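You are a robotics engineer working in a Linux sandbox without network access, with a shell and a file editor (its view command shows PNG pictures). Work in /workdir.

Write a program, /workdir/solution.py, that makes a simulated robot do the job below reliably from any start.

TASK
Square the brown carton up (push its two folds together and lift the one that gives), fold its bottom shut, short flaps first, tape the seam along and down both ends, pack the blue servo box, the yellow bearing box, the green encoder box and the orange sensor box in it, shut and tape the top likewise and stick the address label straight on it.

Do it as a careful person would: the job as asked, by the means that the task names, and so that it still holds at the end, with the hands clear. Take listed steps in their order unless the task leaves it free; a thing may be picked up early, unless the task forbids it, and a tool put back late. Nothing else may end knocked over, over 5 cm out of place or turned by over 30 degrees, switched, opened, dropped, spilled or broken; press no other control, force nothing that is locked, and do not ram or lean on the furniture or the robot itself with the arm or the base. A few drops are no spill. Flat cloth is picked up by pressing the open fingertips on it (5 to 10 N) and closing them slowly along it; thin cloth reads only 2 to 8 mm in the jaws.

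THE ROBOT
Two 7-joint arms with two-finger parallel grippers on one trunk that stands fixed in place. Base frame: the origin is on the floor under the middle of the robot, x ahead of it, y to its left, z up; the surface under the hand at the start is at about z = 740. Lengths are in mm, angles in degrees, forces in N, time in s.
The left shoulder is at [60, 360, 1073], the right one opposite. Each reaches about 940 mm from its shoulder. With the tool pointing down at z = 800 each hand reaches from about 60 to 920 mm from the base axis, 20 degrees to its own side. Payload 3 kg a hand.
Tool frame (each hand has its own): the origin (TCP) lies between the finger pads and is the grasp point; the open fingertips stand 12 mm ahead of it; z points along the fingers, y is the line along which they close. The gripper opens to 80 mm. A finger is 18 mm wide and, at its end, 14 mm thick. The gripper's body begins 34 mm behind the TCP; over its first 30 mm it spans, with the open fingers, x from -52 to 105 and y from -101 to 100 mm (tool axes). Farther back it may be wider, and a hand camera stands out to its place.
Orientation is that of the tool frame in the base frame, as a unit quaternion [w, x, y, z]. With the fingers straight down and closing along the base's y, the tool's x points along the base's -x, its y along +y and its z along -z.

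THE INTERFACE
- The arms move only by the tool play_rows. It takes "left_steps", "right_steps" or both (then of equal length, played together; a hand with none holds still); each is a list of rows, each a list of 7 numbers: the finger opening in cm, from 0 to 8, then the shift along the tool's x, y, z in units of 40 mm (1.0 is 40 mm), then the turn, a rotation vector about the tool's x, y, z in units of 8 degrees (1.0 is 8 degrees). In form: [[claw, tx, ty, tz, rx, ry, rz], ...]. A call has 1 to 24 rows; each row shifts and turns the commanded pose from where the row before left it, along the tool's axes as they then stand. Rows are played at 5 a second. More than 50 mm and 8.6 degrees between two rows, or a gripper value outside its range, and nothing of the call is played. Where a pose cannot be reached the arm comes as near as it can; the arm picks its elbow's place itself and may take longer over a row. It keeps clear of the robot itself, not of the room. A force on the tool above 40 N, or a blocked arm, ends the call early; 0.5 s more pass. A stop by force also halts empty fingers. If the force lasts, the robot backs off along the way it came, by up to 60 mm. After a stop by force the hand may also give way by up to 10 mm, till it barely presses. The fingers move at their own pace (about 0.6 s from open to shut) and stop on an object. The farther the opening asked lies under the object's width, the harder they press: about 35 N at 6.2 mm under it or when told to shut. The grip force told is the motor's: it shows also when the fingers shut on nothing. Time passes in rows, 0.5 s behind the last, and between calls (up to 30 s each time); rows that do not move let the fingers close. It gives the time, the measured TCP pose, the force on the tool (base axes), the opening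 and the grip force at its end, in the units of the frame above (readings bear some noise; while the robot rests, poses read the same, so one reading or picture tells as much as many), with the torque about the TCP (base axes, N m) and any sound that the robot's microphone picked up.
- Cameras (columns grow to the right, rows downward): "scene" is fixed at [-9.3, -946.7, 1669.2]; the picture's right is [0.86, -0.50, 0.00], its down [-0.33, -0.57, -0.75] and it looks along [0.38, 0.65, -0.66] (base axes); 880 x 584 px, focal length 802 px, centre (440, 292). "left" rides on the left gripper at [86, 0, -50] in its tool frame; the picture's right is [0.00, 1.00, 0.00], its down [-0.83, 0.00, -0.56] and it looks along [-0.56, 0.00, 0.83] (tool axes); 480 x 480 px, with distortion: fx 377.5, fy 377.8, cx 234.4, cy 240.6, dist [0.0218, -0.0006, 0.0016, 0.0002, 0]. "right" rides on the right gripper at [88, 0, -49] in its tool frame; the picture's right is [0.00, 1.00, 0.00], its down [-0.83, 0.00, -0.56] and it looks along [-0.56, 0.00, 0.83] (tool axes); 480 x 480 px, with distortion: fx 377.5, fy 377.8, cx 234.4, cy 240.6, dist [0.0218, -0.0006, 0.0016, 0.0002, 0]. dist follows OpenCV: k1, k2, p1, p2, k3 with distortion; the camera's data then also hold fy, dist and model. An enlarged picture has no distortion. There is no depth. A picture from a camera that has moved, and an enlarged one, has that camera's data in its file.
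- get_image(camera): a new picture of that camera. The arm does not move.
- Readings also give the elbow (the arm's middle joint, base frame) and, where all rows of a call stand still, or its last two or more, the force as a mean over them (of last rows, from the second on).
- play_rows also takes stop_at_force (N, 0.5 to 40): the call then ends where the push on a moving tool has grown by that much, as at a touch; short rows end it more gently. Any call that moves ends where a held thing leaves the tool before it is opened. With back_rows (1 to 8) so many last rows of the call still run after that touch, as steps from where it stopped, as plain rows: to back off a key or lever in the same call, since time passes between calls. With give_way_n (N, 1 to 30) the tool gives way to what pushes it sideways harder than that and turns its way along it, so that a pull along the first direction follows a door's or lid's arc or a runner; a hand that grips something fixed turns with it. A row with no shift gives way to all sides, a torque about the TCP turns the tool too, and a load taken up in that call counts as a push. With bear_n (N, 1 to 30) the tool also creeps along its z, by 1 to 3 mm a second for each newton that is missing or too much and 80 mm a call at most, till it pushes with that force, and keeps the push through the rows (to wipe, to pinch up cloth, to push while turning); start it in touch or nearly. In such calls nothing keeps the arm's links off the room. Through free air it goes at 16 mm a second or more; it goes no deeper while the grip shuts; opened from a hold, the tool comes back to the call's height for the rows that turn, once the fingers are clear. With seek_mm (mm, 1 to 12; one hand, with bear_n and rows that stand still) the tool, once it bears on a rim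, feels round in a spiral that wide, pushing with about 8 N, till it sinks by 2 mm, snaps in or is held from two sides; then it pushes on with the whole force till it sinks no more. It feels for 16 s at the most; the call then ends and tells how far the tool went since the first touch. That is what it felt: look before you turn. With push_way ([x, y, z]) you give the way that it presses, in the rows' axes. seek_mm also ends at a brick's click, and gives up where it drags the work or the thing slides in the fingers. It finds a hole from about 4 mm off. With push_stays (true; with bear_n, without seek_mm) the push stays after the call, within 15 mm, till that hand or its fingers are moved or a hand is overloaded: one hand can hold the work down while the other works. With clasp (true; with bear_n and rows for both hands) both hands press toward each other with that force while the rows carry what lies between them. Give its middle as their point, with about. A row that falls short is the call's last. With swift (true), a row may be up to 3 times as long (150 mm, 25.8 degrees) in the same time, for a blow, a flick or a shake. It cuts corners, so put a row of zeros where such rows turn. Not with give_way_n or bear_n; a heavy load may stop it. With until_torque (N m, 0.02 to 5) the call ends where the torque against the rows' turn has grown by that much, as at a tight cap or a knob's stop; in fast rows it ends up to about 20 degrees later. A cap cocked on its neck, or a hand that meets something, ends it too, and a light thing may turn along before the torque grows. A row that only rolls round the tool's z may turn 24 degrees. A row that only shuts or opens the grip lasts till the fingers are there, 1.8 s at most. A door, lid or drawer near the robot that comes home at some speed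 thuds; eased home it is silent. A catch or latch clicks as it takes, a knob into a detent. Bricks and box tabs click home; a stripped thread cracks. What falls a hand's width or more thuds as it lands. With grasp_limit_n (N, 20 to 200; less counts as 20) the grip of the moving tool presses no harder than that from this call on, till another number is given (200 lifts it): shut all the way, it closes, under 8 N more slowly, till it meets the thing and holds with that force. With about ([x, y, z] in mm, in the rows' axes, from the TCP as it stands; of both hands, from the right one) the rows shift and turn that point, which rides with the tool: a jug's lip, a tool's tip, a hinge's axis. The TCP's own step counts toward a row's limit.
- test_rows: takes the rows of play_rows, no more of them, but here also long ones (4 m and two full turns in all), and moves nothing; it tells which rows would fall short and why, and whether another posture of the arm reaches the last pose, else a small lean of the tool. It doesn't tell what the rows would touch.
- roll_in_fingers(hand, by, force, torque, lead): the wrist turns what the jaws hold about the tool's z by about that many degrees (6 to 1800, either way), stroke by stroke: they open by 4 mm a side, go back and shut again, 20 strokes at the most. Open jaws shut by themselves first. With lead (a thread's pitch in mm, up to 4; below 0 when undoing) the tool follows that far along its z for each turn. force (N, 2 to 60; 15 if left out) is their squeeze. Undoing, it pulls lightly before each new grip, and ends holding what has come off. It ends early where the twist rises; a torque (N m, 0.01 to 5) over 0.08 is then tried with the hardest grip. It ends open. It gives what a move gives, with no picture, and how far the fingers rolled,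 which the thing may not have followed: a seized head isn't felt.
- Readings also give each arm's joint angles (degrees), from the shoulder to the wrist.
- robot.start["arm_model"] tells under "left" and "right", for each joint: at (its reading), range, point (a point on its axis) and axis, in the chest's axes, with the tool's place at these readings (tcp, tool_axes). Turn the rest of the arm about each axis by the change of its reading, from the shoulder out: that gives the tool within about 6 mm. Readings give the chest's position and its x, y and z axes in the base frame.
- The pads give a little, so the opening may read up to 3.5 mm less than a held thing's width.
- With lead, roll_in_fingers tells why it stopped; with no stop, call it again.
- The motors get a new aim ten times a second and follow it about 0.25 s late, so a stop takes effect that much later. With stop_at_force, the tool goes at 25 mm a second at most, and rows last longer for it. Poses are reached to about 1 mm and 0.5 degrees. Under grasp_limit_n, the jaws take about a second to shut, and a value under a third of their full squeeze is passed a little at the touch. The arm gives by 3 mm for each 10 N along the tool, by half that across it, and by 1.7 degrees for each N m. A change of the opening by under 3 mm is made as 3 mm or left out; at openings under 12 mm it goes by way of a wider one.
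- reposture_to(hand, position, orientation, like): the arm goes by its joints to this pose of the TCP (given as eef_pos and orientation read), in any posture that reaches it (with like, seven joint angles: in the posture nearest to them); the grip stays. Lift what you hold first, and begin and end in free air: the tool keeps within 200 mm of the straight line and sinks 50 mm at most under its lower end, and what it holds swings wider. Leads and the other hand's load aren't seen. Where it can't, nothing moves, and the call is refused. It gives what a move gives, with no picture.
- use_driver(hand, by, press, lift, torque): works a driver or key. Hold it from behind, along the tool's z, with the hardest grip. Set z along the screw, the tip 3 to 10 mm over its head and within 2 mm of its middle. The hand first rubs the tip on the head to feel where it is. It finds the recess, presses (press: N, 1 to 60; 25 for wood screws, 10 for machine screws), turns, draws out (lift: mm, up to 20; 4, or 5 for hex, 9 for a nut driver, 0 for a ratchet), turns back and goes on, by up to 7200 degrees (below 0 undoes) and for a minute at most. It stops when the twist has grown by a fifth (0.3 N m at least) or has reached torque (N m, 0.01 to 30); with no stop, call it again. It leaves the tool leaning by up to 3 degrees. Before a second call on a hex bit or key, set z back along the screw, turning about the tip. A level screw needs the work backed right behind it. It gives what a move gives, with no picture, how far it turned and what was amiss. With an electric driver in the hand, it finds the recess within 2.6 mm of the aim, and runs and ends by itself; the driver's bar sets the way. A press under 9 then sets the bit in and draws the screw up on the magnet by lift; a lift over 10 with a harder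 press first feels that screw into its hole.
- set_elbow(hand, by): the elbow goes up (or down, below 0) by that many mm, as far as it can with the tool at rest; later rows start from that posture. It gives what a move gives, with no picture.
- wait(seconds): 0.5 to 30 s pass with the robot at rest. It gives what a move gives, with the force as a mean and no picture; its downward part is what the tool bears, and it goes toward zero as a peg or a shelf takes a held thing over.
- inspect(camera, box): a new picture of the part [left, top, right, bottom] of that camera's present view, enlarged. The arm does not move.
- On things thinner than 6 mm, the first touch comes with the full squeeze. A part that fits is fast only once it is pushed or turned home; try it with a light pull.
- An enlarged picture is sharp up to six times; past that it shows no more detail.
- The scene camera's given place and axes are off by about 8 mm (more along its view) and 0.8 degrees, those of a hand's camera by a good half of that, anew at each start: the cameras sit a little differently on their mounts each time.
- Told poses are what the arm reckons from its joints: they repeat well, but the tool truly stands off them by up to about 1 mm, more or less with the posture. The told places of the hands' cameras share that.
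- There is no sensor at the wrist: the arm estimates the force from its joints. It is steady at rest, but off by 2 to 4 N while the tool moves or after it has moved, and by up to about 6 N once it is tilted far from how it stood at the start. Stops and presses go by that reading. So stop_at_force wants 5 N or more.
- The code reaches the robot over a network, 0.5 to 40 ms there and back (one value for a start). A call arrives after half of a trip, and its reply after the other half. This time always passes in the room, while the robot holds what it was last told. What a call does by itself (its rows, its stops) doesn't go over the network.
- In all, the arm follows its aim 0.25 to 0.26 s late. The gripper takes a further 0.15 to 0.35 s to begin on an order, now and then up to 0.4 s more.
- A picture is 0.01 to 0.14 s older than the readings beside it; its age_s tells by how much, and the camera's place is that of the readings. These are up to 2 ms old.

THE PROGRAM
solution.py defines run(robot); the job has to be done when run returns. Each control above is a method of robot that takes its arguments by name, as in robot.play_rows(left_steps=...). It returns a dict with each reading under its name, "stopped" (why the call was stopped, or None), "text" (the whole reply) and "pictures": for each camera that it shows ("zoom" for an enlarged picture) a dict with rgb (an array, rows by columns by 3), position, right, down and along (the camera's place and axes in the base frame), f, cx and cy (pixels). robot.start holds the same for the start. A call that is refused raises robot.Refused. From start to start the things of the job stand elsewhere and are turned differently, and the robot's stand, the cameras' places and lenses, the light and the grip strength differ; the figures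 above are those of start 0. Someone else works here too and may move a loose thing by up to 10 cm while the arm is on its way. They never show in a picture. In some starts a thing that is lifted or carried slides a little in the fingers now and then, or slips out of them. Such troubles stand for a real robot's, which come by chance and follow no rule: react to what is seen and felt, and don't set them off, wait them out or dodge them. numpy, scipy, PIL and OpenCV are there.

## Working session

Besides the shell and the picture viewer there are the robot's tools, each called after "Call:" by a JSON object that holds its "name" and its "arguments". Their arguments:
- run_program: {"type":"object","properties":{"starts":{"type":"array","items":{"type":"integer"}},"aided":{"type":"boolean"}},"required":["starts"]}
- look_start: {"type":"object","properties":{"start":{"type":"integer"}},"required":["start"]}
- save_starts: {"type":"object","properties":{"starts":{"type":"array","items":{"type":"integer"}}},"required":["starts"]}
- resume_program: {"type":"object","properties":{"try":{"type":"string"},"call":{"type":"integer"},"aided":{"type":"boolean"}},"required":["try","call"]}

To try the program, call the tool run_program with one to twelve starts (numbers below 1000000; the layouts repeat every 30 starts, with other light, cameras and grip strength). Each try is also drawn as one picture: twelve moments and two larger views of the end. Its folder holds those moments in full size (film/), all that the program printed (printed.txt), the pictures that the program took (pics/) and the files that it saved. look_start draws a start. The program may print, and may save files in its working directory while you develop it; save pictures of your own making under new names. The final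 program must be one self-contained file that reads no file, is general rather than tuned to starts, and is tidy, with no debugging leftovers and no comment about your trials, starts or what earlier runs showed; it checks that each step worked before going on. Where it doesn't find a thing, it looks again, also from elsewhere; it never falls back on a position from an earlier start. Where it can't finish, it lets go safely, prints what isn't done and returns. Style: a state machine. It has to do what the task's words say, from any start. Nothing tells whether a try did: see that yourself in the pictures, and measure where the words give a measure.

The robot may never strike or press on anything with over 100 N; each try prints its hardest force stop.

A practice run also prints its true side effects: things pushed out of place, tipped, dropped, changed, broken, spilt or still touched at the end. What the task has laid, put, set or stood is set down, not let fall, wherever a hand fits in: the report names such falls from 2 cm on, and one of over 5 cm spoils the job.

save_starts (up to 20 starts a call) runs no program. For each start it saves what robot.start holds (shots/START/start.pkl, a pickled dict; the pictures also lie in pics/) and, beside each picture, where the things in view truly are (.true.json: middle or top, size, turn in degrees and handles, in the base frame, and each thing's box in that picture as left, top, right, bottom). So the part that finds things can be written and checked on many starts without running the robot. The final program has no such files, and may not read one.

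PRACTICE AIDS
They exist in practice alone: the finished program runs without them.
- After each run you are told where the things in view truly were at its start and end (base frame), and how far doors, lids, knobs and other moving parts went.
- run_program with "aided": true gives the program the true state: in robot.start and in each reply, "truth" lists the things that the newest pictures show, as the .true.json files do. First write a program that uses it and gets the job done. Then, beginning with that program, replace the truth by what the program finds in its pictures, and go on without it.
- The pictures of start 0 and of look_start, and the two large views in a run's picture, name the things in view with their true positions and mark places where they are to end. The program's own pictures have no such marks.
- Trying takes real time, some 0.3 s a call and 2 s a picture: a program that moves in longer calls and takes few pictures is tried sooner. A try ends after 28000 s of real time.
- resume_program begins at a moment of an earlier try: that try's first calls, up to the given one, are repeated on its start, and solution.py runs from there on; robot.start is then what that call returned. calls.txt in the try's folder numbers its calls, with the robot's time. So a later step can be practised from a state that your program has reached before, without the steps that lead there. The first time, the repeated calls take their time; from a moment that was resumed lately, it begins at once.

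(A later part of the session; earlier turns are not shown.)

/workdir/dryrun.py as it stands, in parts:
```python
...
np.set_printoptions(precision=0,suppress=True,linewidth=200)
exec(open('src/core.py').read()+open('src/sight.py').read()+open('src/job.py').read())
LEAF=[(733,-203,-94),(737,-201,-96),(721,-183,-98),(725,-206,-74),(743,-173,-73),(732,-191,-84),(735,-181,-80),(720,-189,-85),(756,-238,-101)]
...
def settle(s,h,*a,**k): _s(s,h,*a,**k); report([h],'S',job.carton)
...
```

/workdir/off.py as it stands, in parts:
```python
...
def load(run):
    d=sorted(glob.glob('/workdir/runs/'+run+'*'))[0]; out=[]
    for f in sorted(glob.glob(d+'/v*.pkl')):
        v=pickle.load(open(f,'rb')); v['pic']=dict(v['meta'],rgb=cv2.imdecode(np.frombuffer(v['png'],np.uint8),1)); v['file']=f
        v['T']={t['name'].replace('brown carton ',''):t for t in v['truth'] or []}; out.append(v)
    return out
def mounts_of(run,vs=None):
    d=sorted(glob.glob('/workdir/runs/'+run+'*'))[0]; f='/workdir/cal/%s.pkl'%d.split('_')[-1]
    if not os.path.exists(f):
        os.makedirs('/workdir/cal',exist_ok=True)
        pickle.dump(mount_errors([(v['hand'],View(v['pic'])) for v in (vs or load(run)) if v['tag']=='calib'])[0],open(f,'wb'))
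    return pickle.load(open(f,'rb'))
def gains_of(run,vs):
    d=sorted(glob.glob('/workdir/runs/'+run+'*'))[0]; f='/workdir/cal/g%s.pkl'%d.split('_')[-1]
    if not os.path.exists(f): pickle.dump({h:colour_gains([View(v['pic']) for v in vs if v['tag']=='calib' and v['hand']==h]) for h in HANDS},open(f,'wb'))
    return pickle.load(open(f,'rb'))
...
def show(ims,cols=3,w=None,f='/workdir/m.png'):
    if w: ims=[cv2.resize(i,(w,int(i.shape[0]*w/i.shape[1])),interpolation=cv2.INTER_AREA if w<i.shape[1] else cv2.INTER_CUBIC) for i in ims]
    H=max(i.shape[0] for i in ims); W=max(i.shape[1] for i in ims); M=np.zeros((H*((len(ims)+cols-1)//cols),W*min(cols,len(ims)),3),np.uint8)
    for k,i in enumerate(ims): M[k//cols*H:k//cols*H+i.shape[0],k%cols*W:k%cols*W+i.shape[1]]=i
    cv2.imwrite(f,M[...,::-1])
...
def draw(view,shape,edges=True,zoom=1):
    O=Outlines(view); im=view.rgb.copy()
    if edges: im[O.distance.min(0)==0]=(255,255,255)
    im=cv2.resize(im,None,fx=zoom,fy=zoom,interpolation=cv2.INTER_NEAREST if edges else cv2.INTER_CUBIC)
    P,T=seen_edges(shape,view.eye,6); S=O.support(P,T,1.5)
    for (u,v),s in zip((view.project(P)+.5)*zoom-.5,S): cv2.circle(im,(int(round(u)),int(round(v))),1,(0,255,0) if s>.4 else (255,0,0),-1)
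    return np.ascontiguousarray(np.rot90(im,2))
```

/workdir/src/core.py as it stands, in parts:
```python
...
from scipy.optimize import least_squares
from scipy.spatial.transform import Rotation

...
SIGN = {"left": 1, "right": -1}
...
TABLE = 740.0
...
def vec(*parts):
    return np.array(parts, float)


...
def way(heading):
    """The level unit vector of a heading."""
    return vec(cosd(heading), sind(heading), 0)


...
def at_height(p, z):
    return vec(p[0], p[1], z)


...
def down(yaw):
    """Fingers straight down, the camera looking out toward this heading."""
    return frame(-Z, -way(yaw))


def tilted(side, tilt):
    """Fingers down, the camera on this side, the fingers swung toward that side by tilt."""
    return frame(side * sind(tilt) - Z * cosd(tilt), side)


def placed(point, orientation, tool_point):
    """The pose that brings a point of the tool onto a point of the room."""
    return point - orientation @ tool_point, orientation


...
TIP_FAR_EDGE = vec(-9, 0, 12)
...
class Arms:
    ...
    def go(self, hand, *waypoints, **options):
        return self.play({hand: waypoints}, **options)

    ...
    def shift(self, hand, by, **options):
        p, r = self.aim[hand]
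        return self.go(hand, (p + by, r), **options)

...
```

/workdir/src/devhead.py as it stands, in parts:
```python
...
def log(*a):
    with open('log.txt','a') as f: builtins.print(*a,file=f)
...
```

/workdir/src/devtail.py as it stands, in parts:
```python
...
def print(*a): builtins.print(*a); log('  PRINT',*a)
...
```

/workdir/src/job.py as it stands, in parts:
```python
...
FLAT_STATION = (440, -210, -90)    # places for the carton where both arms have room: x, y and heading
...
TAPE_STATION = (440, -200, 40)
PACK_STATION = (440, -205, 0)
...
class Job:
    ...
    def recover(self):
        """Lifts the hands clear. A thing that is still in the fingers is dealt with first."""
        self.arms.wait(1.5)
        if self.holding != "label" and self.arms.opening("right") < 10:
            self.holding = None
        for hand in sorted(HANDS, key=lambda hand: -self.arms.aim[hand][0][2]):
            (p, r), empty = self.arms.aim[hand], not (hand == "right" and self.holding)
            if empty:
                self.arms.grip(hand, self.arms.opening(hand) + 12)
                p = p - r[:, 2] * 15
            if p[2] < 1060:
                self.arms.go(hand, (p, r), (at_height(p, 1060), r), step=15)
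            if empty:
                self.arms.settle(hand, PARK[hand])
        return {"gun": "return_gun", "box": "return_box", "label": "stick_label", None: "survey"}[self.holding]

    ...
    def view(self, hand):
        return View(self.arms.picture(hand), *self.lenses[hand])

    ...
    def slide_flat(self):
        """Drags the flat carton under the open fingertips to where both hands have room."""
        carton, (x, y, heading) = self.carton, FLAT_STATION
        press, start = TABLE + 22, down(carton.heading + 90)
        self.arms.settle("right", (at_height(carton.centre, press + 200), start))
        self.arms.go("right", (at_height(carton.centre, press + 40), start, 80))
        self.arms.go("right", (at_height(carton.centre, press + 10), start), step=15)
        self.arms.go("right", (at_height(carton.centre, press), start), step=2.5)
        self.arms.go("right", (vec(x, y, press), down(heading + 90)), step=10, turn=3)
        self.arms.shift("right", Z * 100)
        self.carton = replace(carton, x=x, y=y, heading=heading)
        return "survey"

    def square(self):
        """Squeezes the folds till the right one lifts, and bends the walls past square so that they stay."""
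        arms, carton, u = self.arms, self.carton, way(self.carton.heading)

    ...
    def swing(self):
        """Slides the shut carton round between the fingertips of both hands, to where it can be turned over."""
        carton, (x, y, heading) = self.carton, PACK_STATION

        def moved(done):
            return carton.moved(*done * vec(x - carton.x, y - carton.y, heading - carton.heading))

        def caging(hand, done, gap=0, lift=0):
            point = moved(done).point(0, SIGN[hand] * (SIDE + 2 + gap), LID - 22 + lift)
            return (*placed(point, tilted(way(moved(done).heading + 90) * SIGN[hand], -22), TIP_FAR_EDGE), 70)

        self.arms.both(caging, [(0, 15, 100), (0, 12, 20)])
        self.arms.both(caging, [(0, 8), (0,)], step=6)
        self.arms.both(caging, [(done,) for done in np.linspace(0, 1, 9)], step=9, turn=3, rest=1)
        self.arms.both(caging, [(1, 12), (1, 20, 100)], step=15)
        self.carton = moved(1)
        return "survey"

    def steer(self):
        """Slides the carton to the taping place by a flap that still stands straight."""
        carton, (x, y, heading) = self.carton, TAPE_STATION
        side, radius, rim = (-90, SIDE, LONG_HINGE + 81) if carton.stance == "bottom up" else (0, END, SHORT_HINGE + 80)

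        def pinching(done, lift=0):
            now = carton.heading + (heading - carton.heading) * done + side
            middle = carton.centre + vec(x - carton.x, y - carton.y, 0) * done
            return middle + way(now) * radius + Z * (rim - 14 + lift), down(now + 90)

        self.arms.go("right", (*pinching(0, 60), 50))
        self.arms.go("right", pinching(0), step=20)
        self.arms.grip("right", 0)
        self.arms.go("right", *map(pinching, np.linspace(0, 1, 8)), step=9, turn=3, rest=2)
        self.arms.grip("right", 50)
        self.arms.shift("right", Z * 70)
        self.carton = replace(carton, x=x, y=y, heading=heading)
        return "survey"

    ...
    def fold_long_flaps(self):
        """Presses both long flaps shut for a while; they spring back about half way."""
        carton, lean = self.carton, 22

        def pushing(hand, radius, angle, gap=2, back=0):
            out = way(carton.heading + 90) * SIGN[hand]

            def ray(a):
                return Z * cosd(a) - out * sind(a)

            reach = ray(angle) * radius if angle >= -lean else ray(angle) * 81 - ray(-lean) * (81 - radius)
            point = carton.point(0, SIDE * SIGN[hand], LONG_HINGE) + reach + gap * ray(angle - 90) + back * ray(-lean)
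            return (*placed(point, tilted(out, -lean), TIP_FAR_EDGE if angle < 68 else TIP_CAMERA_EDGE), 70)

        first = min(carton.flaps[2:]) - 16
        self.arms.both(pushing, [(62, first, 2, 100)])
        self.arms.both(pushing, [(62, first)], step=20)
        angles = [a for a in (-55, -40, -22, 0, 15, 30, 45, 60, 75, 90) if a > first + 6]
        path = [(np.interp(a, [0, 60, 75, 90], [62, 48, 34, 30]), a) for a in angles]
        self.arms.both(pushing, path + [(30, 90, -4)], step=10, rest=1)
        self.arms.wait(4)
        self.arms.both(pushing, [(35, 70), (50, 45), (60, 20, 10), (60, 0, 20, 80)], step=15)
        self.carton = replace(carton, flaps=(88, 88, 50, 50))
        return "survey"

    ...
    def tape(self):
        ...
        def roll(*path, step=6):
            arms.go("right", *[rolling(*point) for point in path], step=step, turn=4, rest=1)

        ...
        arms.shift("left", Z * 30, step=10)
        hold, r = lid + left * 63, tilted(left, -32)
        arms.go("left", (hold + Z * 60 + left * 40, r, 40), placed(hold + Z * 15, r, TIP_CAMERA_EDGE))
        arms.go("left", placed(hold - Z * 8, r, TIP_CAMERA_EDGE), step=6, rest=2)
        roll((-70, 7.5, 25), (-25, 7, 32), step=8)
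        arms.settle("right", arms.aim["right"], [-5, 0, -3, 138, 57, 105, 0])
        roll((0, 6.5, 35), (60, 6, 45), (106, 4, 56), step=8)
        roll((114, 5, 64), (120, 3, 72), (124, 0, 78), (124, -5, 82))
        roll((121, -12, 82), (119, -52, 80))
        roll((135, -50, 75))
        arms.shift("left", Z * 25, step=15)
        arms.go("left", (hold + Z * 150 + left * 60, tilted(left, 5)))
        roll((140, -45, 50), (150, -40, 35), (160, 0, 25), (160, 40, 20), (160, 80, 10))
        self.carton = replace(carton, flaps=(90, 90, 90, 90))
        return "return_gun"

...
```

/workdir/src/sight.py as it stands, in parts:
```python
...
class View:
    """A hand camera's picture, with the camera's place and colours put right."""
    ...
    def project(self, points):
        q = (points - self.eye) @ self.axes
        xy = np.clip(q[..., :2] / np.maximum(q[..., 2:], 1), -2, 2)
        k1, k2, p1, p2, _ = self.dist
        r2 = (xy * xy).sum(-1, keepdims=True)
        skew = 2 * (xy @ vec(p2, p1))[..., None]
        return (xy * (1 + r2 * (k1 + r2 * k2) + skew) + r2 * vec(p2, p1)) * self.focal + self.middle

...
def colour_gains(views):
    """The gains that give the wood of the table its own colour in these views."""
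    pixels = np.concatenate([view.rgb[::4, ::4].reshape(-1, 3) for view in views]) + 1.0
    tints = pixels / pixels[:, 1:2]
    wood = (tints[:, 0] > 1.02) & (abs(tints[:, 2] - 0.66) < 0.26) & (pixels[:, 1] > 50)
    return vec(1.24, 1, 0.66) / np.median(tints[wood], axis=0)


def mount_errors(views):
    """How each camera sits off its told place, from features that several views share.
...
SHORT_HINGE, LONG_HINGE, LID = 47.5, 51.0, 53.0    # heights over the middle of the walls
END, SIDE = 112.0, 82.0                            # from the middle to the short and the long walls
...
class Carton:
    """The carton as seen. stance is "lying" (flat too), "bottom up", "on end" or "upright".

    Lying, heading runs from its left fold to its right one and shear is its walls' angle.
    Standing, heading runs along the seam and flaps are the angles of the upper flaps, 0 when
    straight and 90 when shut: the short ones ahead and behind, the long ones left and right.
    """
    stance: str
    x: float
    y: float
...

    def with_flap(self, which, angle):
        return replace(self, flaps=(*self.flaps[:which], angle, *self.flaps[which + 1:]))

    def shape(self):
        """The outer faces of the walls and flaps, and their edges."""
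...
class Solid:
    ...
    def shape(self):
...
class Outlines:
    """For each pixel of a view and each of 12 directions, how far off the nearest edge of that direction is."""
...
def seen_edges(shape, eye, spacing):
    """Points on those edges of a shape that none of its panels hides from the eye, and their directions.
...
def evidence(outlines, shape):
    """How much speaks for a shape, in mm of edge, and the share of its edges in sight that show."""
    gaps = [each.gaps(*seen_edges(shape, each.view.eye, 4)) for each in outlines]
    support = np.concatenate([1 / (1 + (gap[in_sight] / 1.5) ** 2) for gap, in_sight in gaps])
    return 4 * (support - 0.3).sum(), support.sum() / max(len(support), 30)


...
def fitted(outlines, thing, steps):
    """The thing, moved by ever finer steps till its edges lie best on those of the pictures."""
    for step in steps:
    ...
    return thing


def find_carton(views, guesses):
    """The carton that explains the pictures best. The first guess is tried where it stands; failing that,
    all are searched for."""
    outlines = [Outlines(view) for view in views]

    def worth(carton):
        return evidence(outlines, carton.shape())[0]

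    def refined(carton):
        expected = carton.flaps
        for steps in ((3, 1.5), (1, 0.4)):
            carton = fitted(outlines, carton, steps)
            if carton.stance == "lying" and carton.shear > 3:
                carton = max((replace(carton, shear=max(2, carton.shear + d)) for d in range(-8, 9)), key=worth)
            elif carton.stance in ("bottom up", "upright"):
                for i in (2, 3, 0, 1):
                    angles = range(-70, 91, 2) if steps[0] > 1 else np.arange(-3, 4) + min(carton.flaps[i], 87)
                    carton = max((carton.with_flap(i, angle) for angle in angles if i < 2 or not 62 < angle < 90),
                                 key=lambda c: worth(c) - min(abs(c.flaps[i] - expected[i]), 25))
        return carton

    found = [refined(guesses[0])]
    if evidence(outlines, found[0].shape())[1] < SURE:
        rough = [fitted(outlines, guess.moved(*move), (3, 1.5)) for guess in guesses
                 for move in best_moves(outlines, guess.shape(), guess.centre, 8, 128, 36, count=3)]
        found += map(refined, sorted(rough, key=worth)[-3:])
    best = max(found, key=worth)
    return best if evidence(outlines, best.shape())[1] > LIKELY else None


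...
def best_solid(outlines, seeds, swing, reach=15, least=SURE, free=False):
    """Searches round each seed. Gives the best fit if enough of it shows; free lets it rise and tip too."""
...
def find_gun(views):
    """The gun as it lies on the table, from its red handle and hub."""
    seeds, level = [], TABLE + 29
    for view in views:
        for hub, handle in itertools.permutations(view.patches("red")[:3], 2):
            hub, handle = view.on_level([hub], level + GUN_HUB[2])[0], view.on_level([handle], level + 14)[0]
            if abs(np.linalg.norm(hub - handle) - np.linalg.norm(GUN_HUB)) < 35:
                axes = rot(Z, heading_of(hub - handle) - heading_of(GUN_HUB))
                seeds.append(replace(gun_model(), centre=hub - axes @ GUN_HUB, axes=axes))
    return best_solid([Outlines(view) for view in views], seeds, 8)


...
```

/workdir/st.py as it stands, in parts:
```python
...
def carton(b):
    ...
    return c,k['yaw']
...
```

```bash
cd /workdir; for s in 2 17; do echo; echo start $s; awk '/== #.*fold_short_flap t=/{f=1} f' runs/064_start$s/log.txt | grep -E '^==|CARTON|TAPE|PRINT|heard' | grep -v survey | cut -c1-135 | sed 's/ cpu.*//; s/bottom up/bu/g; s/upright/up/g' | tail -n +5 | head -34; done; grep -E 'GUN' runs/064_start14/log.txt | cut -c1-120
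```

```text
start 2
== #58 fold_long_flaps t=1056 call 475
  CARTON v92 seen up 440.0 -193.8 h39.0 s90 [89, 89, 50, 50] 0.64 | true up 441.5 -193.5 h38.9 s90 [89, 94, 50, 50] | 3s
== #60 take_gun t=1082 call 486
== #61 tape t=1109 call 502
  ?? heard rip
  ?? heard rip
  ?? heard rip
  ?? heard rip, rip
  ?? heard rip
  ?? heard rip
  ?? heard rip, snap, rip
== #62 return_gun t=1173 call 527
  CARTON v97 seen up 441.0 -192.8 h39.2 s90 [89, 85, 90, 48] 0.59 | true up 442.0 -194.0 h38.8 s90 [92, 94, 90, 90] | 4s
== #64 take_gun t=1195 call 536
== #65 tape t=1226 call 552
  ?? heard rip
  ?? heard rip
  ?? heard rip
  ?? heard rip, rip
  ?? heard rip
  ?? heard rip
  ?? heard snap
== #66 return_gun t=1289 call 577
  CARTON v102 seen up 442.1 -192.8 h39.7 s90 [89, 85, 90, 48] 0.60 | true up 444.0 -193.0 h39.5 s90 [92, 94, 90, 90] | 4s
== #68 take_gun t=1311 call 586
== #69 tape t=1343 call 602
  ?? heard rip
  ?? heard rip
  ?? heard rip
  ?? heard rip, rip
  ?? heard rip
  ?? heard rip
  ?? heard rip, snap, rip
== #70 return_gun t=1406 call 627

start 17
== #64 fold_long_flaps t=1178 call 532
  CARTON v97 seen up 439.0 -194.6 h38.1 s90 [87, 87, 49, 49] 0.65 | true up 439.5 -195.5 h37.7 s90 [90, 90, 50, 50] | 5s
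== #66 take_gun t=1206 call 543
== #67 tape t=1240 call 559
  ?? heard rip
  ?? heard rip
  ?? heard rip
  ?? heard rip, rip
  ?? heard rip
  ?? heard rip
  ?? heard snap
== #68 return_gun t=1304 call 584
  CARTON v102 seen up 442.0 -193.5 h39.2 s90 [90, 90, 90, 90] 0.65 | true up 442.0 -195.0 h38.8 s90 [90, 90, 90, 90] | 4s
== #70 check_tape t=1326 call 593
  TAPE v103 #####################
  TAPE v103 ########
  TAPE v104 #####################
  TAPE v104 ###.....
  PRINT check_tape: the tape falls short
== #71 take_gun t=1335 call 600
== #72 tape t=1362 call 615
  ?? heard rip
  ?? heard rip
  ?? heard rip
  ?? heard rip, rip
  ?? heard rip
  ?? heard snap
== #73 return_gun t=1427 call 640
  CARTON v109 seen up 445.0 -192.4 h40.4 s90 [89, 85, 90, 48] 0.59 | true up 445.5 -193.5 h39.9 s90 [90, 90, 90, 90] | 4s
== #75 take_gun t=1448 call 649
== #76 tape t=1480 call 665
  ?? heard rip
  ?? heard rip
  ?? heard rip
  GUN v24 [ 374.3 -514.9  769. ] h-27.5 tilt 0 0.80 | true (array([ 372.6, -515.6,  769. ]), -27.0, 0)
  GUN v87 [ 375.  -515.2  769. ] h-27.7 tilt 0 0.79 | true (array([ 374.1, -515.1,  769. ]), -28.0, 0)
```

```bash
cd /workdir
cat > t12.py <<'E'
# t12.py RUN : forces at the near wall for each tape pass, with the check that followed
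import re,glob,sys,numpy as np
for d in sorted(glob.glob('runs/'+sys.argv[1]+'*')):
    L=open(d+'/log.txt').read().split('\n'); idx=[i for i,l in enumerate(L) if re.match(r'== #\d+ tape ',l)]
    for i in idx:
        pre=[l for l in L[:i] if l.startswith('  CARTON')][-1]; g=[l for l in L[:i] if l.startswith('  GUN')][-1]
        m=re.match(r'  CARTON v\d+ seen ([a-z ]+?) (\S+) (-\S+) h(\S+) s.*? \| true [a-z ]+? (\S+) (-\S+) h(\S+)',pre)
        if not m: m=re.match(r'  CARTON v\d+ seen ([a-z ]+?) (\S+) (-\S+) h(\S+)',pre)
        h=np.radians(float(m[4])); t=-np.array([np.cos(h),np.sin(h),0])
        ce=(np.array([float(m[2])-float(m[5]),float(m[3])-float(m[6]),0])@t) if m.lastindex>4 else 0
        n=[float(x) for x in re.findall(r'-?\d+\.\d*',g)]; ge=n[0]-n[5] if len(n)>6 else 0
        j=next(k for k in range(i+1,len(L)) if L[k].startswith('== #')); F=[]; snd=''
        for l in L[i:j]:
            if 'heard' in l: snd+='S' if 'snap' in l else ''; 
            if ' roll:' in l: f=np.array([float(x) for x in l.split(' F [')[1].split(']')[0].split()]); F.append('%4.1f/%4.1f%s'%(f@t,f[2],snd or ' ')); snd=''
        k=next((k for k in range(j,len(L)) if re.match(r'== #\d+ (tape|swing|check_label) ',L[k])),len(L))
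        print(d[14:].rjust(3),m[1][:3],'c%4.1f g%4.1f'%(ce,ge),' '.join(F[1:]),*[l.split()[-1] for l in L[j:k] if l.startswith('  TAPE')][3:])
E
python3 t12.py 064 | awk '{k=$1$2; if(c[k]++<2) print}'
```

```text
  1 bot c 0.8 g 1.4 -10.2/-6.2  -7.4/-5.8  -5.2/ 5.3  -4.8/ 5.2  -6.0/-1.6  -2.7/-6.4   2.0/-2.7  -5.1/-5.5  -4.4/-6.5  ########
  1 upr c-0.1 g 0.9 -8.5/-5.2  -10.1/-3.2  -6.0/ 4.6  -5.2/ 2.3  -4.8/-0.5  -0.9/-6.3  -1.0/-6.6S -4.2/-5.8  -5.2/-5.5  ########
 12 bot c-1.4 g 2.0 -9.7/-3.9  -8.4/-3.6  -5.2/ 5.3  -5.1/ 4.9  -3.9/ 3.0  -2.4/-2.2   4.0/-2.5  -4.9/-4.2  -4.2/-4.3 
 12 bot c-1.3 g 1.4 -8.0/-4.3  -8.4/-5.3  -5.8/ 5.5  -4.4/ 5.1  -5.1/ 2.3  -0.8/-3.1   4.1/-3.1  -4.1/-4.7  -2.9/-3.6  ########
 12 upr c-1.0 g 2.1 -9.3/-4.5  -8.1/-4.9  -5.6/ 5.4  -4.0/ 5.9  -5.5/ 3.1  -1.0/-3.4   2.7/-2.9S -4.5/-4.4  -4.5/-4.9 
 12 upr c-1.8 g 1.3 -8.7/-4.0  -9.4/-3.7  -4.0/ 5.8  -5.9/ 5.1  -5.0/ 1.5   0.4/-4.2   4.6/-2.5S -4.8/-5.5  -4.3/-5.1  ########
 14 bot c-0.2 g 1.7 -6.6/-4.5  -3.9/-6.7  -1.4/ 3.6  -2.6/ 4.9   1.1/ 4.6   4.2/-2.9  10.8/-3.6   1.2/-4.3   2.6/-8.6  ########
 14 upr c-0.0 g 0.9 -7.9/-5.5  -5.7/-5.3  -2.6/ 6.0   0.7/ 7.0  -1.1/ 4.6   7.5/-1.4  12.9/-1.9S  2.0/-6.3   2.1/-6.5  ########
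 15 bot c 0.7 g-1.4 -5.2/-0.1  -4.4/-1.0  -1.4/10.7  -1.2/ 9.1   0.2/ 6.9   3.3/ 1.2  10.8/ 0.7   0.4/-0.5   1.1/ 0.3  ########
 15 upr c 1.3 g-1.0 -4.4/-0.3  -4.2/-1.3  -1.4/ 8.7  -0.6/ 7.3   1.2/ 3.0   7.6/-0.2  11.5/ 0.1S  0.5/-1.0   1.9/-0.6  ########
 17 bot c-0.2 g-1.7 -2.7/-3.0  -1.7/-4.2  -0.9/ 4.7   3.4/ 5.4   1.0/ 1.9   7.9/ 4.4  13.5/ 9.2   6.3/ 1.4   3.5/-3.4  ........
 17 bot c-0.5 g-0.6 -1.5/-1.4  -2.9/-4.0   0.3/ 8.2   0.3/ 5.3   1.0/ 2.0   7.8/ 3.7  15.5/ 5.4   2.8/-4.4   2.5/-1.5S
 17 upr c-0.2 g-1.0 -1.7/-4.2  -3.1/-6.3   0.9/ 7.3  -0.4/ 6.3   1.9/ 0.9  10.6/ 4.5  19.4/ 6.8   2.5/-3.7   2.8/-3.3S ###.....
 17 upr c-0.9 g-0.5 -1.6/-3.6  -2.3/-5.4  -0.8/ 4.2   0.6/ 4.7   2.5/ 1.1   9.6/ 5.3  21.5/ 4.6   0.9/-4.5   2.7/-4.9S
 18 bot c-0.2 g 1.3 -7.9/-5.6  -7.9/-6.7  -5.5/ 4.0  -5.6/ 3.3  -4.5/-1.1  -2.5/-4.6   1.8/-4.7  -5.4/-7.3  -4.5/-6.4 
 18 bot c-0.8 g 1.4 -9.7/-5.5  -8.0/-6.9  -6.2/ 3.9  -5.9/ 2.5  -3.9/ 0.6  -2.1/-4.4   2.1/-5.5  -5.1/-6.9  -4.5/-6.9 
 18 upr c-0.4 g 1.7 -9.4/-6.2  -8.0/-5.8  -6.3/ 3.3  -6.6/ 2.1  -4.9/ 0.4  -1.5/-5.3   1.8/-5.1S -4.4/-7.0  -4.0/-6.9 
 18 upr c-0.9 g 1.1 -8.6/-6.4  -8.9/-5.8  -6.8/ 3.9  -5.9/ 2.0  -5.4/-1.0  -2.8/-5.3   2.3/-3.8S -5.4/-6.0  -3.4/-7.3 
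 19 bot c-0.5 g 1.5 -8.2/-1.9  -6.5/-4.9  -4.9/ 7.3  -5.3/ 5.1  -3.4/ 4.9  -1.7/-0.2   4.1/-1.3  -3.9/-3.5  -1.3/-3.9  ########
 19 upr c-0.2 g 2.4 -7.9/-2.5  -5.2/-4.3  -4.4/ 4.5  -4.2/ 6.2  -2.8/ 3.2  -0.1/ 0.5   5.0/ 0.7S -3.5/-3.5  -1.6/-4.1  ########
  2 bot c 2.1 g-2.0 -3.0/-2.8  -1.5/-3.7  -1.5/ 3.7   2.1/ 5.6   1.3/ 1.9   6.6/ 6.1   7.2/ 6.4   3.4/-2.8   1.9/-3.7  ##......
  2 bot c 1.1 g-1.9 -2.0/-3.7   0.3/-3.9  -0.6/ 4.1   0.0/ 5.1   2.2/ 3.5   8.6/-1.0  10.4/ 0.4   2.5/-3.6   4.1/-3.6  ########
  2 upr c 1.4 g-1.3 -2.6/-0.7  -2.0/-2.5   0.4/ 4.8   1.3/ 5.5   2.3/ 1.8   8.6/ 0.1   9.8/-0.4S  2.4/-4.5   4.1/-3.3 
  2 upr c 0.0 g-1.8 -2.0/-3.1   0.4/-5.0  -0.7/ 5.9   4.3/ 6.0   1.9/ 0.8   8.3/ 6.7   6.0/ 6.0   2.1/-2.6   4.2/-4.2S
 21 bot c 0.2 g 1.9 -4.8/-1.2  -5.0/-1.6  -0.4/ 6.4  -0.8/ 7.9  -1.1/ 5.4   0.0/ 0.5   6.9/ 0.9   0.3/-1.6   2.6/-1.2  ########
 21 upr c 0.1 g 2.5 -5.6/-0.3  -3.6/ 0.5  -1.5/ 6.7  -1.2/ 7.4   0.1/ 7.0  -1.5/-0.1   8.3/ 0.7S -0.8/-1.1   0.6/-1.2  ########
 23 bot c-0.4 g 0.3 -5.7/-6.7  -6.7/-7.3  -1.8/ 5.7  -0.7/ 5.3  -0.5/ 1.6   4.7/-5.3  11.1/-7.6   0.4/-8.9   0.4/-6.4  ########
 23 upr c 1.0 g-0.2 -7.0/-7.7  -6.1/-7.8  -1.2/ 6.2  -1.6/ 3.1   0.8/ 1.3   5.9/-5.5  11.8/-7.0S  1.3/-6.3   1.8/-6.8  ########
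```

```bash
cd /workdir; awk '/== #.* tape t=/{f=1} /return_gun t=/{f=0} f' runs/064_start19/log.txt | grep -E 'heard|roll:' | cut -c1-80 | sed -n '9,18p;27,40p'; cat > t13.py <<'E'
from off import *
for d in sorted(glob.glob('runs/064_*')):
    name=os.path.basename(d); vs=[v for v in load(name) if v['tag'] in('calib','take_gun')]
    g=[v for v in vs if v['tag']=='take_gun']
    if not g: continue
    cal=[(v['hand'],View(v['pic'])) for v in vs if v['tag']=='calib']; m=mount_errors(cal)[0]['right']; G=colour_gains([v for h,v in cal if h=='right'])
    V=[View(v['pic'],m,G) for v in g[:2]]; t=g[0]['T']['red tape gun']; c=vec(*t['centre'])-88*way(t['yaw'])-17.5*way(t['yaw']+90)
    both=find_gun(V); each=[fitted([Outlines(v)],both,(1.2,0.4)) for v in V]
    print(name,(both.centre-c)[:2],*[(e.centre-c)[:2] for e in each],'mean',(each[0].centre+each[1].centre)[:2]/2-c[:2],m)
E
python3 t13.py
```

```text
293.2 roll:1127 r [ 413 -226 1099] e [ 0.4 -0.2  1.5] F [3.4 4.3 5.1] op 22.0 q 
  ?? heard rip
301.8 roll:1127 r [ 263 -347 1055] e [ 0.2 -0.2  0.8] F [2.3 2.5 4.9] op 22.3 q 
  ?? heard rip
306.3 roll:1127 r [ 216 -386  977] e [-0.6 -0.5  0.5] F [ 1.5  0.9 -0.2] op 22.0
  ?? heard rip
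308.7 roll:1127 r [ 221 -381  936] e [-1.1 -1.5  0.3] F [-3.1 -2.7 -1.3] op 22.3
310.2 roll:1127 r [ 214 -387  953] e [-0.  -0.6 -0.3] F [ 2.2  3.5 -3.5] op 22.3
324.4 roll:1127 r [ 322 -299 1184] e [-0.2  0.2 -0. ] F [ 0.3  1.7 -3.9] op 22.0
987.3 roll:1127 r [ 547 -110  976] e [ 0.3  0.3 -0.2] F [ 2.1  1.5 -2.2] op 22.0
  ?? heard rip
1012.5 roll:1127 r [ 259 -340  977] e [-0.1  0.2  1.7] F [2.4 1.5 3.2] op 22.3 q
1017.0 roll:1127 r [ 211 -378  899] e [-0.4 -0.9  0.2] F [-0.2  0.4  0.5] op 22.
  ?? heard rip, rip, snap, rip
1019.3 roll:1127 r [ 217 -373  858] e [-2.3 -1.6  0.3] F [-4.  -3.   0.7] op 22.
1020.9 roll:1127 r [ 209 -379  874] e [ 0.2 -0.1  0.3] F [ 2.3  2.7 -3.5] op 22.
1036.0 roll:1127 r [ 318 -292 1106] e [-0.2 -0.3 -0.3] F [ 1.1  1.2 -4.1] op 22.
064_start1 [ 1.4 -0.4] [ 1.  -0.8] [1.4 0.4] mean [ 1.2 -0.2] [2.  2.5 0.2 0.  0.3 0.3]
064_start12 [2.  0.4] [2.  1.2] [ 2. -0.] mean [2.  0.6] [-0.8  2.2 -0.6 -0.1 -0.  -0.1]
064_start14 [1.6 0.8] [1.2 0.8] [1.2 1.2] mean [1.2 1. ] [ 3.1 -1.3  1.  -0.2 -0.   0.2]
064_start15 [-1.4  1.1] [-1.4  1.5] [-1.4  0.7] mean [-1.4  1.1] [-2.1 -0.7 -0.5  0.1  0.1  0. ]
064_start17 [-1.7  2.3] [-0.5  2.3] [-0.9 -0.9] mean [-0.7  0.7] [-2.2  0.3  5.2 -0.1  0.4  0.1]
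064_start18 [1.3 2.4] [1.3 2. ] [1.3 2.8] mean [1.3 2.4] [ 2.9  8.  -4.5 -0.4  0.1  0.1]
064_start19 [1.5 1.1] [1.1 0.3] [1.9 1.5] mean [1.5 0.9] [ 2.7 -1.  -4.5  0.   0.1  0.2]
064_start2 [-2.   1.2] [-2.4  1.6] [-0.4 -0. ] mean [-1.4  0.8] [-0.   0.4 -3.1 -0.   0.   0.3]
064_start21 [1.9 1.5] [ 1.9 -0.1] [1.9 1.5] mean [1.9 0.7] [-0.4 -2.3 -5.7  0.2  0.2 -0.1]
064_start23 [0.3 1. ] [0.7 0.6] [-0.1  1.4] mean [0.3 1. ] [ 4.3  0.4  0.8  0.1 -0.1  0.2]
```

```bash
cd /workdir; grep -B14 -A12 -m1 'PRINT fold_long_flaps' runs/064_start17/log.txt | grep -v aim_camera | grep -v '^  ??' | cut -c1-140; grep -A12 'fold_both_short_flaps t=' runs/064_start1/log.txt | grep -E 'CARTON' | cut -c1-150;  for d in runs/064_*; do grep -A16 'fold_both_short_flaps t=' $d/log.txt | grep CARTON | head -1 | sed 's/.*s90 \(\[.*\]\) 0.*s90/\1/; s/|.*//' | tr '\n' ' '; done
```

```text
  CARTON v20 seen bottom up 439.4 -199.8 h40.0 s90 [90, 90, 1, 1] 0.67 | true bottom up 439.5 -201.0 h40.1 s90 [90, 92, 0, 0] | 4s
== #13 fold_long_flaps t=210 call 92 cpu 25
216.1 fold_long_flaps:1048 l [ 343  -85 1082] e [-0.8  0.2 -0.1] F [-1.2  2.4  2.7] op 69.9 q [43, -14, 15, 139, 1, 32, 7]
216.1 fold_long_flaps:1048 r [ 536 -315 1082] e [-0.3 -0.8  0.7] F [-2.2 -0.6 -0.9] op 69.5 q [0, -4, -1, 120, 17, 79, -136]
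217.8 fold_long_flaps:1049 l [ 367 -113  989] e [ 0.1  0.2 -0.3] F [-1.3 -0.8  1.1] op 69.9 q [40, 2, 17, 137, -9, 19, 14]
217.8 fold_long_flaps:1049 r [ 512 -286  989] e [-0.1 -0.6  0.4] F [-1.3 -0.7  0.8] op 69.5 q [2, -2, 1, 132, 19, 65, -138]
  stopped: stopped in row 15 (right hand): the force on the tool passed its limit at 40 N (the readings are from after the stop); the comman
221.3 fold_long_flaps:1052 l [ 410 -166  945] e [0. 0. 0.] F [-2.4  2.1  6.4] op 69.9 q [42, 17, 13, 125, -18, 17, 21]
221.3 fold_long_flaps:1052 r [ 470 -236  941] e [0. 0. 0.] F [-0.6 -3.4  7.6] op 69.9 q [6, -3, 5, 142, 24, 55, -136]
  PRINT fold_long_flaps: stopped in row 15 (right hand): the force on the tool passed its limit at 40 N (the readings are from after the sto
== #14 recover t=221 call 97 cpu 25
224.8 recover:749 Gl [ 410 -166  945] e [-0.2  0.2  2.2] F [-3.2  1.4  4.8] op 79.4 gf 0.1 q [42, 17, 13, 125, -18, 17, 20]
226.9 recover:752 l [ 407 -161 1047] e [0. 0. 0.] F [-1.3 -0.4 -0.1] op 80.2 q [39, 6, 18, 123, -9, 30, 13]
  PRINT recover: left hand out of reach, approached as far as the arm can: row 8 (row 8: the arm would meet the other arm; short by 9.0 mm a
== #15 recover t=227 call 100 cpu 26
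229.7 recover:749 Gl [ 407 -161 1047] e [ 0.  -0.1 -0.1] F [-1.2 -0.3  0. ] op 80.2 gf 0.0 q [39, 6, 18, 123, -9, 30, 13]
232.6 recover:754 Sl [ 400  560 1120] e [-0.4  0.2  0.2] F [0.5 0.6 1.1] op 80.2 q [-30, -29, -1, 140, 0, 68, -30]
234.0 recover:749 Gr [ 470 -236  941] e [-0.2  0.8  2.3] F [-1.  -2.1  6.7] op 79.4 gf 0.0 q [6, -3, 5, 142, 24, 55, -136]
236.9 recover:752 r [ 473 -240 1060] e [-0.3  0.4 -3.6] F [-0.3 -0.9  2.4] op 79.8 q [5, -13, 3, 134, 21, 72, -130]
240.2 recover:754 Sr [ 430 -520 1120] e [ 0.1 -0.1 -0.1] F [-0.4 -0.5  0. ] op 79.8 q [-24, -27, 1, 139, 0, 68, -24]
== #16 survey t=240 call 106 cpu 26
[90, -30, 0, 0] [89, 92, 0, 0]  [90, 90, 0, 0] [92, 91, 0, 0]  [90, 90, 0, 0] [91, 91, 0, 0]  [89, 90, 0, 1] [90, 92, 0, 0]  [90, 90, 0, 0] [91, 92, 0, 0]  [90, 90, 0, -1] [90, 91, 0, 0]  [90, 90, 0, 0] [90, 92, 0, 0]  [90, 90, 0, 0] [92, 91, 0, 0]  [90, 90, 0, 0] [90, 92, 0, 0]  [90, 90, -1, 2] [90, 91, 0, 0]  
```

```bash
cd /workdir; tail -8 off.py; cat > t14.py <<'E'
from off import *
import re
for d in sorted(glob.glob('runs/064_*')):
    L=open(d+'/log.txt').read().split('\n'); vs=None; out=[]
    for l in L:
        m=re.match(r'  CARTON v(\d+) seen ([a-z ]+?) (\S+) (-\S+) h(\S+) s90 (\[.*?\]) \S+ \| true ([a-z ]+?) (\S+) (-\S+) h(\S+) s90 (\[.*?\])',l)
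        if not m: continue
        a,b=np.array(eval(m[6])),np.array(eval(m[11]))
        if abs(a-b).max()<12: continue
        if vs is None:
            vs={int(v['file'][-7:-4]):v for v in load(os.path.basename(d))}; cal=[(v['hand'],View(v['pic'])) for v in vs.values() if v['tag']=='calib']; M=mount_errors(cal)[0]
        o=[Outlines(View(vs[n]['pic'],M[vs[n]['hand']])) for n in (int(m[1])-1,int(m[1]))]
        s=Carton(m[2],float(m[3]),float(m[4]),float(m[5]),90,tuple(a)); t=fitted(o,replace(s,flaps=tuple(np.minimum(b,90))),(1,.4))
        out.append('v%s %s %.0f/%.0f'%(m[1],a[abs(a-b).argmax()],evidence(o,s.shape())[0],evidence(o,t.shape())[0]))
    if out: print(d[5:],out)
E
python3 t14.py
```

```text
def fmt(c): return c and '%s %.1f %.1f h%.1f s%.0f %s'%(c.stance,c.x,c.y,c.heading,c.shear,np.round(c.flaps).astype(int).tolist())
def draw(view,shape,edges=True,zoom=1):
    O=Outlines(view); im=view.rgb.copy()
    if edges: im[O.distance.min(0)==0]=(255,255,255)
    im=cv2.resize(im,None,fx=zoom,fy=zoom,interpolation=cv2.INTER_NEAREST if edges else cv2.INTER_CUBIC)
    P,T=seen_edges(shape,view.eye,6); S=O.support(P,T,1.5)
    for (u,v),s in zip((view.project(P)+.5)*zoom-.5,S): cv2.circle(im,(int(round(u)),int(round(v))),1,(0,255,0) if s>.4 else (255,0,0),-1)
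    return np.ascontiguousarray(np.rot90(im,2))
064_start1 ['v20 -30 2065/1791', 'v37 32 1225/1139']
064_start12 ['v29 62 1562/1530', 'v38 62 1554/1509', 'v97 48 1003/944', 'v106 48 988/923']
064_start14 ['v27 38 1475/1458', 'v31 38 1493/1464']
064_start17 ['v34 48 1307/1301', 'v109 48 1075/1015', 'v114 48 1147/1050', 'v119 47 1168/1019', 'v124 47 1272/999']
064_start18 ['v35 36 1351/1229', 'v40 36 1382/1245', 'v45 62 1306/1173', 'v113 48 960/750', 'v118 34 867/754', 'v127 48 990/772']
064_start19 ['v33 33 1313/1244']
064_start2 ['v40 26 1188/1128', 'v97 48 1060/940', 'v102 48 1116/983', 'v107 48 1114/990', 'v112 48 1073/964', 'v117 48 1066/958']
064_start21 ['v39 33 1234/1232']
064_start23 ['v27 37 1254/1215', 'v31 30 1377/1272', 'v33 9 1137/1149']
```

```bash
cd /workdir; cat > t15.py <<'E'
from off import *
import re
ims=[]
for run,n in (('064_start1',20),('064_start17',124)):
    d='runs/'+run; l=[l for l in open(d+'/log.txt') if l.startswith('  CARTON v%d '%n)][0]; print(l)
    m=re.match(r'  CARTON v(\d+) seen ([a-z ]+?) (\S+) (-\S+) h(\S+) s90 (\[.*?\])',l)
    vs={int(v['file'][-7:-4]):v for v in load(run)} if run!='064_start1' else None
    if vs is None:
        vs={}
        for f in sorted(glob.glob(d+'/v*.pkl')):
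            v=pickle.load(open(f,'rb')); v['pic']=dict(v['meta'],rgb=cv2.imdecode(np.frombuffer(v['png'],np.uint8),1)); vs[int(f[-7:-4])]=v
    M=mount_errors([(v['hand'],View(v['pic'])) for v in vs.values() if v['tag']=='calib'])[0]
    s=Carton(m[2],float(m[3]),float(m[4]),float(m[5]),90,tuple(eval(m[6])))
    ims+=[draw(View(vs[k]['pic'],M[vs[k]['hand']]),s.shape())[60:440,40:440] for k in (n-1,n)]
show(ims,4,360)
E
python3 t15.py
```

```text
  CARTON v20 seen bottom up 439.8 -212.9 h89.5 s90 [90, -30, 0, 0] 0.63 | true bottom up 439.5 -213.0 h90.3 s90 [89, 92, 0, 0] | 4s

  CARTON v124 seen upright 452.8 -189.4 h42.2 s90 [86, 85, 47, 47] 0.62 | true upright 452.5 -191.0 h41.9 s90 [90, 90, 90, 90] | 5s
```

View /workdir/m.png

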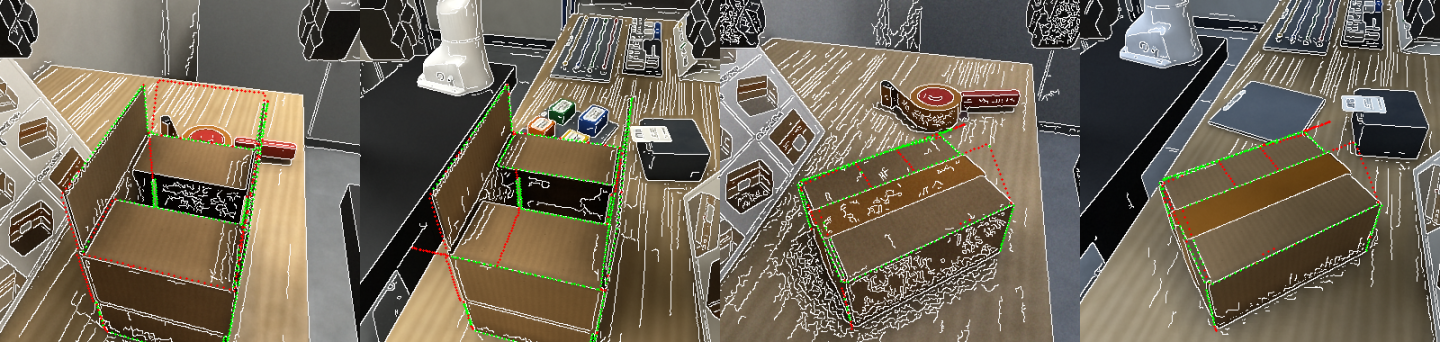

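```bash
cd /workdir; cat ec.py; python3 - <<'E'
def rep(a,b):
    global s
    assert s.count(a)==1,(s.count(a),a); s=s.replace(a,b)
p='off.py'; s=open(p).read()
s=s.replace("f='/workdir/cal/%s.pkl'%d.split('_')[-1]","f='/workdir/cal/%s.pkl'%(os.path.basename(d) if os.path.exists(d+'/v001.pkl') else d.split('_')[-1])").replace("f='/workdir/cal/g%s.pkl'%d.split('_')[-1]","f='/workdir/cal/g%s.pkl'%(os.path.basename(d) if os.path.exists(d+'/v001.pkl') else d.split('_')[-1])")
s=s.replace("glob.glob('/workdir/runs/'+run+'*'))[0]","glob.glob('/workdir/runs/'+run+'*'),key=len)[0]")
open(p,'w').write(s)
p='src/core.py'; s=open(p).read()
rep("from scipy.spatial.transform","from scipy.spatial.distance import cdist\nfrom scipy.spatial.transform")
open(p,'w').write(s)
p='src/sight.py'; s=open(p).read()
rep('''    """How much speaks for a shape, in mm of edge, and the share of its edges in sight that show."""
    gaps = [each.gaps(*seen_edges(shape, each.view.eye, 4)) for each in outlines]
    support = np.concatenate([1 / (1 + (gap[in_sight] / 1.5) ** 2) for gap, in_sight in gaps])
    return 4 * (support - 0.3).sum(), support.sum() / max(len(support), 30)
''','''    """How much speaks for a shape, in pixels of edge, and the share of its edges in sight that show.

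    Edges that fall on one line in a picture count once.
    """
    shown = length = 0
    for each in outlines:
        points, tangents = seen_edges(shape, each.view.eye, 4)
        gaps, in_sight = each.gaps(points, tangents)
        pixels = each.view.project(points[in_sight])
        weights = 6 / np.maximum(1 - cdist(pixels, pixels) / 6, 0).sum(1)
        shown += weights @ (1 / (1 + (gaps[in_sight] / 1.5) ** 2))
        length += weights.sum()
    return shown - 0.3 * length, shown / max(length, 120)
''')
rep('''    return best_solid([Outlines(view) for view in views], seeds, 8)
''','''    outlines = [Outlines(view) for view in views]
    gun = best_solid(outlines, seeds, 8)
    return gun and replace(gun, centre=np.mean([fitted([each], gun, (1.2, 0.4)).centre for each in outlines], axis=0))
''')
open(p,'w').write(s)
p='src/job.py'; s=open(p).read()
rep('''        """Drags the flat carton under the open fingertips to where both hands have room."""
        carton, (x, y, heading) = self.carton, FLAT_STATION
        press, start = TABLE + 22, down(carton.heading + 90)
        self.arms.settle("right", (at_height(carton.centre, press + 200), start))
        self.arms.go("right", (at_height(carton.centre, press + 40), start, 80))
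        self.arms.go("right", (at_height(carton.centre, press + 10), start), step=15)
        self.arms.go("right", (at_height(carton.centre, press), start), step=2.5)
        self.arms.go("right", (vec(x, y, press), down(heading + 90)), step=10, turn=3)
        self.arms.shift("right", Z * 100)
        self.carton = replace(carton, x=x, y=y, heading=heading)
        return "survey"
''','''        """Drags the flat carton under the open fingertips to where both hands have room."""
        def pressing(hand, done, lift=0):
            now = self.carton.toward(FLAT_STATION, done)
            out = -SIGN[hand] * way(now.heading)
            point = at_height(now.centre + out * 120, TABLE + (6.5 if hand == "left" else 9) + lift)
            return (*placed(point, tilted(out, 6), TIP_FAR_EDGE), 80)

        self.arms.both(pressing, [(0, 200), (0, 45)])
        self.arms.both(pressing, [(0, 12)], step=15)
        self.arms.both(pressing, [(0,)], step=2.5)
        self.arms.both(pressing, [(done,) for done in np.linspace(0, 1, 7)], step=10, turn=3, rest=1)
        self.arms.both(pressing, [(1, 100)])
        self.carton = self.carton.toward(FLAT_STATION)
        return "survey"
''')
rep('''        carton, (x, y, heading) = self.carton, PACK_STATION

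        def moved(done):
            return carton.moved(*done * vec(x - carton.x, y - carton.y, heading - carton.heading))

        def caging(hand, done, gap=0, lift=0):
            point = moved(done).point(0, SIGN[hand] * (SIDE + 2 + gap), LID - 22 + lift)
            return (*placed(point, tilted(way(moved(done).heading + 90) * SIGN[hand], -22), TIP_FAR_EDGE), 70)
''','''        def caging(hand, done, gap=0, lift=0):
            now = self.carton.toward(PACK_STATION, done)
            point = now.point(0, SIGN[hand] * (SIDE + 2 + gap), LID - 22 + lift)
            return (*placed(point, tilted(way(now.heading + 90) * SIGN[hand], -22), TIP_FAR_EDGE), 70)
''')
rep("self.carton = moved(1)","self.carton = self.carton.toward(PACK_STATION)")
rep('''        carton, (x, y, heading) = self.carton, TAPE_STATION
        side, radius, rim = (-90, SIDE, LONG_HINGE + 81) if carton.stance == "bottom up" else (0, END, SHORT_HINGE + 80)

        def pinching(done, lift=0):
            now = carton.heading + (heading - carton.heading) * done + side
            middle = carton.centre + vec(x - carton.x, y - carton.y, 0) * done
            return middle + way(now) * radius + Z * (rim - 14 + lift), down(now + 90)
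''','''        side, radius, rim = (-90, SIDE, LONG_HINGE + 81) if self.carton.stance == "bottom up" else (0, END, SHORT_HINGE + 80)

        def pinching(done, lift=0):
            now = self.carton.toward(TAPE_STATION, done)
            return now.centre + way(now.heading + side) * radius + Z * (rim - 14 + lift), down(now.heading + side + 90)
''')
rep('''        self.arms.shift("right", Z * 70)
        self.carton = replace(carton, x=x, y=y, heading=heading)
''','''        self.arms.shift("right", Z * 70)
        self.carton = self.carton.toward(TAPE_STATION)
''')
rep('''        angles = [a for a in (-55, -40, -22, 0, 15, 30, 45, 60, 75, 90) if a > first + 6]
        path = [(np.interp(a, [0, 60, 75, 90], [62, 48, 34, 30]), a) for a in angles]
        self.arms.both(pushing, path + [(30, 90, -4)], step=10, rest=1)
''','''        angles = [a for a in (-55, -40, -22, 0, 15, 30, 45, 60, 75) if a > first + 6]
        self.arms.both(pushing, [(np.interp(a, [0, 60, 75], [62, 48, 34]), a) for a in angles], step=10)
        self.arms.both(pushing, [(30, 90), (30, 90, -4)], step=3, rest=1)
''')
rep("roll((121, -12, 82), (119, -52, 80))","roll((127, -10, 82), (121, -14, 82), (119, -52, 80))")
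rep('''            if p[2] < 1060:
                self.arms.go(hand, (p, r), (at_height(p, 1060), r), step=15)
''','''            if p[2] < 1040:
                self.arms.go(hand, (p, r), (at_height(p, 1040), r), step=15)
''')
open(p,'w').write(s)
p='src/sight.py'; s=open(p).read()
rep('''    def with_flap(self''','''    def toward(self, station, done=1):
        return self.moved(*done * (vec(*station) - (self.x, self.y, self.heading)))

    def with_flap(self''')
open(p,'w').write(s)
E
for c in 400,-190,-114 456,-205,-63 330,-257,-79; do CARTON=$c python3 dryrun.py slide_flat 2>&1 | grep -v '^==' | cut -c1-150 | sed -n '1,2p;5,8p'; done
```

```text
from off import *
from multiprocessing import Pool
def one(c):
    name,vs,gs,t=c
    t0=time.time(); s=find_carton(vs,gs); dt=time.time()-t0
    O=[Outlines(v) for v in vs]
    sh=evidence(O,s.shape())[1] if s else 0; st=evidence(O,t.shape())[1] if t else 0
    if s and t: e='d %5.1f %5.1f h %5.1f s %3.0f f %s'%(s.x-t.x,s.y-t.y,wrap(s.heading-t.heading),s.shear-t.shear,np.round(np.array(s.flaps)-t.flaps).astype(int).tolist())
    else: e='---'
    return '%s %-50s %s sh %.2f (true %.2f) %.1fs %s'%(name,fmt(t),e,sh,st,dt,'' if s and t and s.stance==t.stance else fmt(s))
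if __name__=='__main__':
    cs=list(cases(sys.argv[1]))
    with Pool(2) as p:
        for l in p.imap(one,cs): print(l,flush=True)
  slide_flat:863 l [452. -73. 804.] q [51, 31, -2, 117, -8, 34, -58] 
  slide_flat:863 r [ 348. -307.  807.] q [-32, 1, 39, 171, -27, 13, -33] lim=1
  slide_flat:865 l [452. -73. 759.] q [50, 37, -2, 115, -9, 30, -57] feed=-4
  slide_flat:865 r [ 348. -307.  762.] q [-23, 16, 21, 163, -69, 12, -1] lim=9
  slide_flat:866 l [440. -82. 759.] q [54, 38, -4, 114, -3, 33, -37] feed=-4
  slide_flat:866 r [ 440. -338.  762.] q [-30, 22, 24, 151, -62, 17, -37] gun=11
  slide_flat:863 l [398. -91. 804.] q [49, 30, 4, 119, -5, 37, -6] arms=54
  slide_flat:863 r [ 514. -319.  807.] q [-2, 17, 5, 145, -25, 17, -90] arms=54
  slide_flat:865 l [398. -91. 759.] q [50, 36, 4, 117, -6, 33, -5] 
  slide_flat:865 r [ 514. -319.  762.] q [1, 25, 1, 143, -30, 11, -85] 
  slide_flat:866 l [440. -82. 759.] q [43, 38, 6, 114, -14, 34, -29] 
  slide_flat:866 r [ 440. -338.  762.] q [10, 19, -9, 155, -27, 7, -62] gun=11
  slide_flat:863 l [ 306. -132.  804.] q [62, 28, 2, 122, -4, 35, -12] arms=50
  slide_flat:863 r [ 354. -382.  807.] q [-55, 3, 41, 170, -54, 9, -63] lim=0 arms=50
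  slide_flat:865 l [ 306. -132.  759.] q [62, 34, 2, 121, -5, 31, -11] 
  slide_flat:865 r [ 354. -382.  762.] q [-49, 18, 29, 161, -91, 14, -32] gun=10
  slide_flat:866 l [440. -82. 759.] q [48, 38, 1, 114, -9, 33, -33] 
  slide_flat:866 r [ 440. -338.  762.] q [-41, 25, 34, 150, -68, 21, -33] gun=10
```

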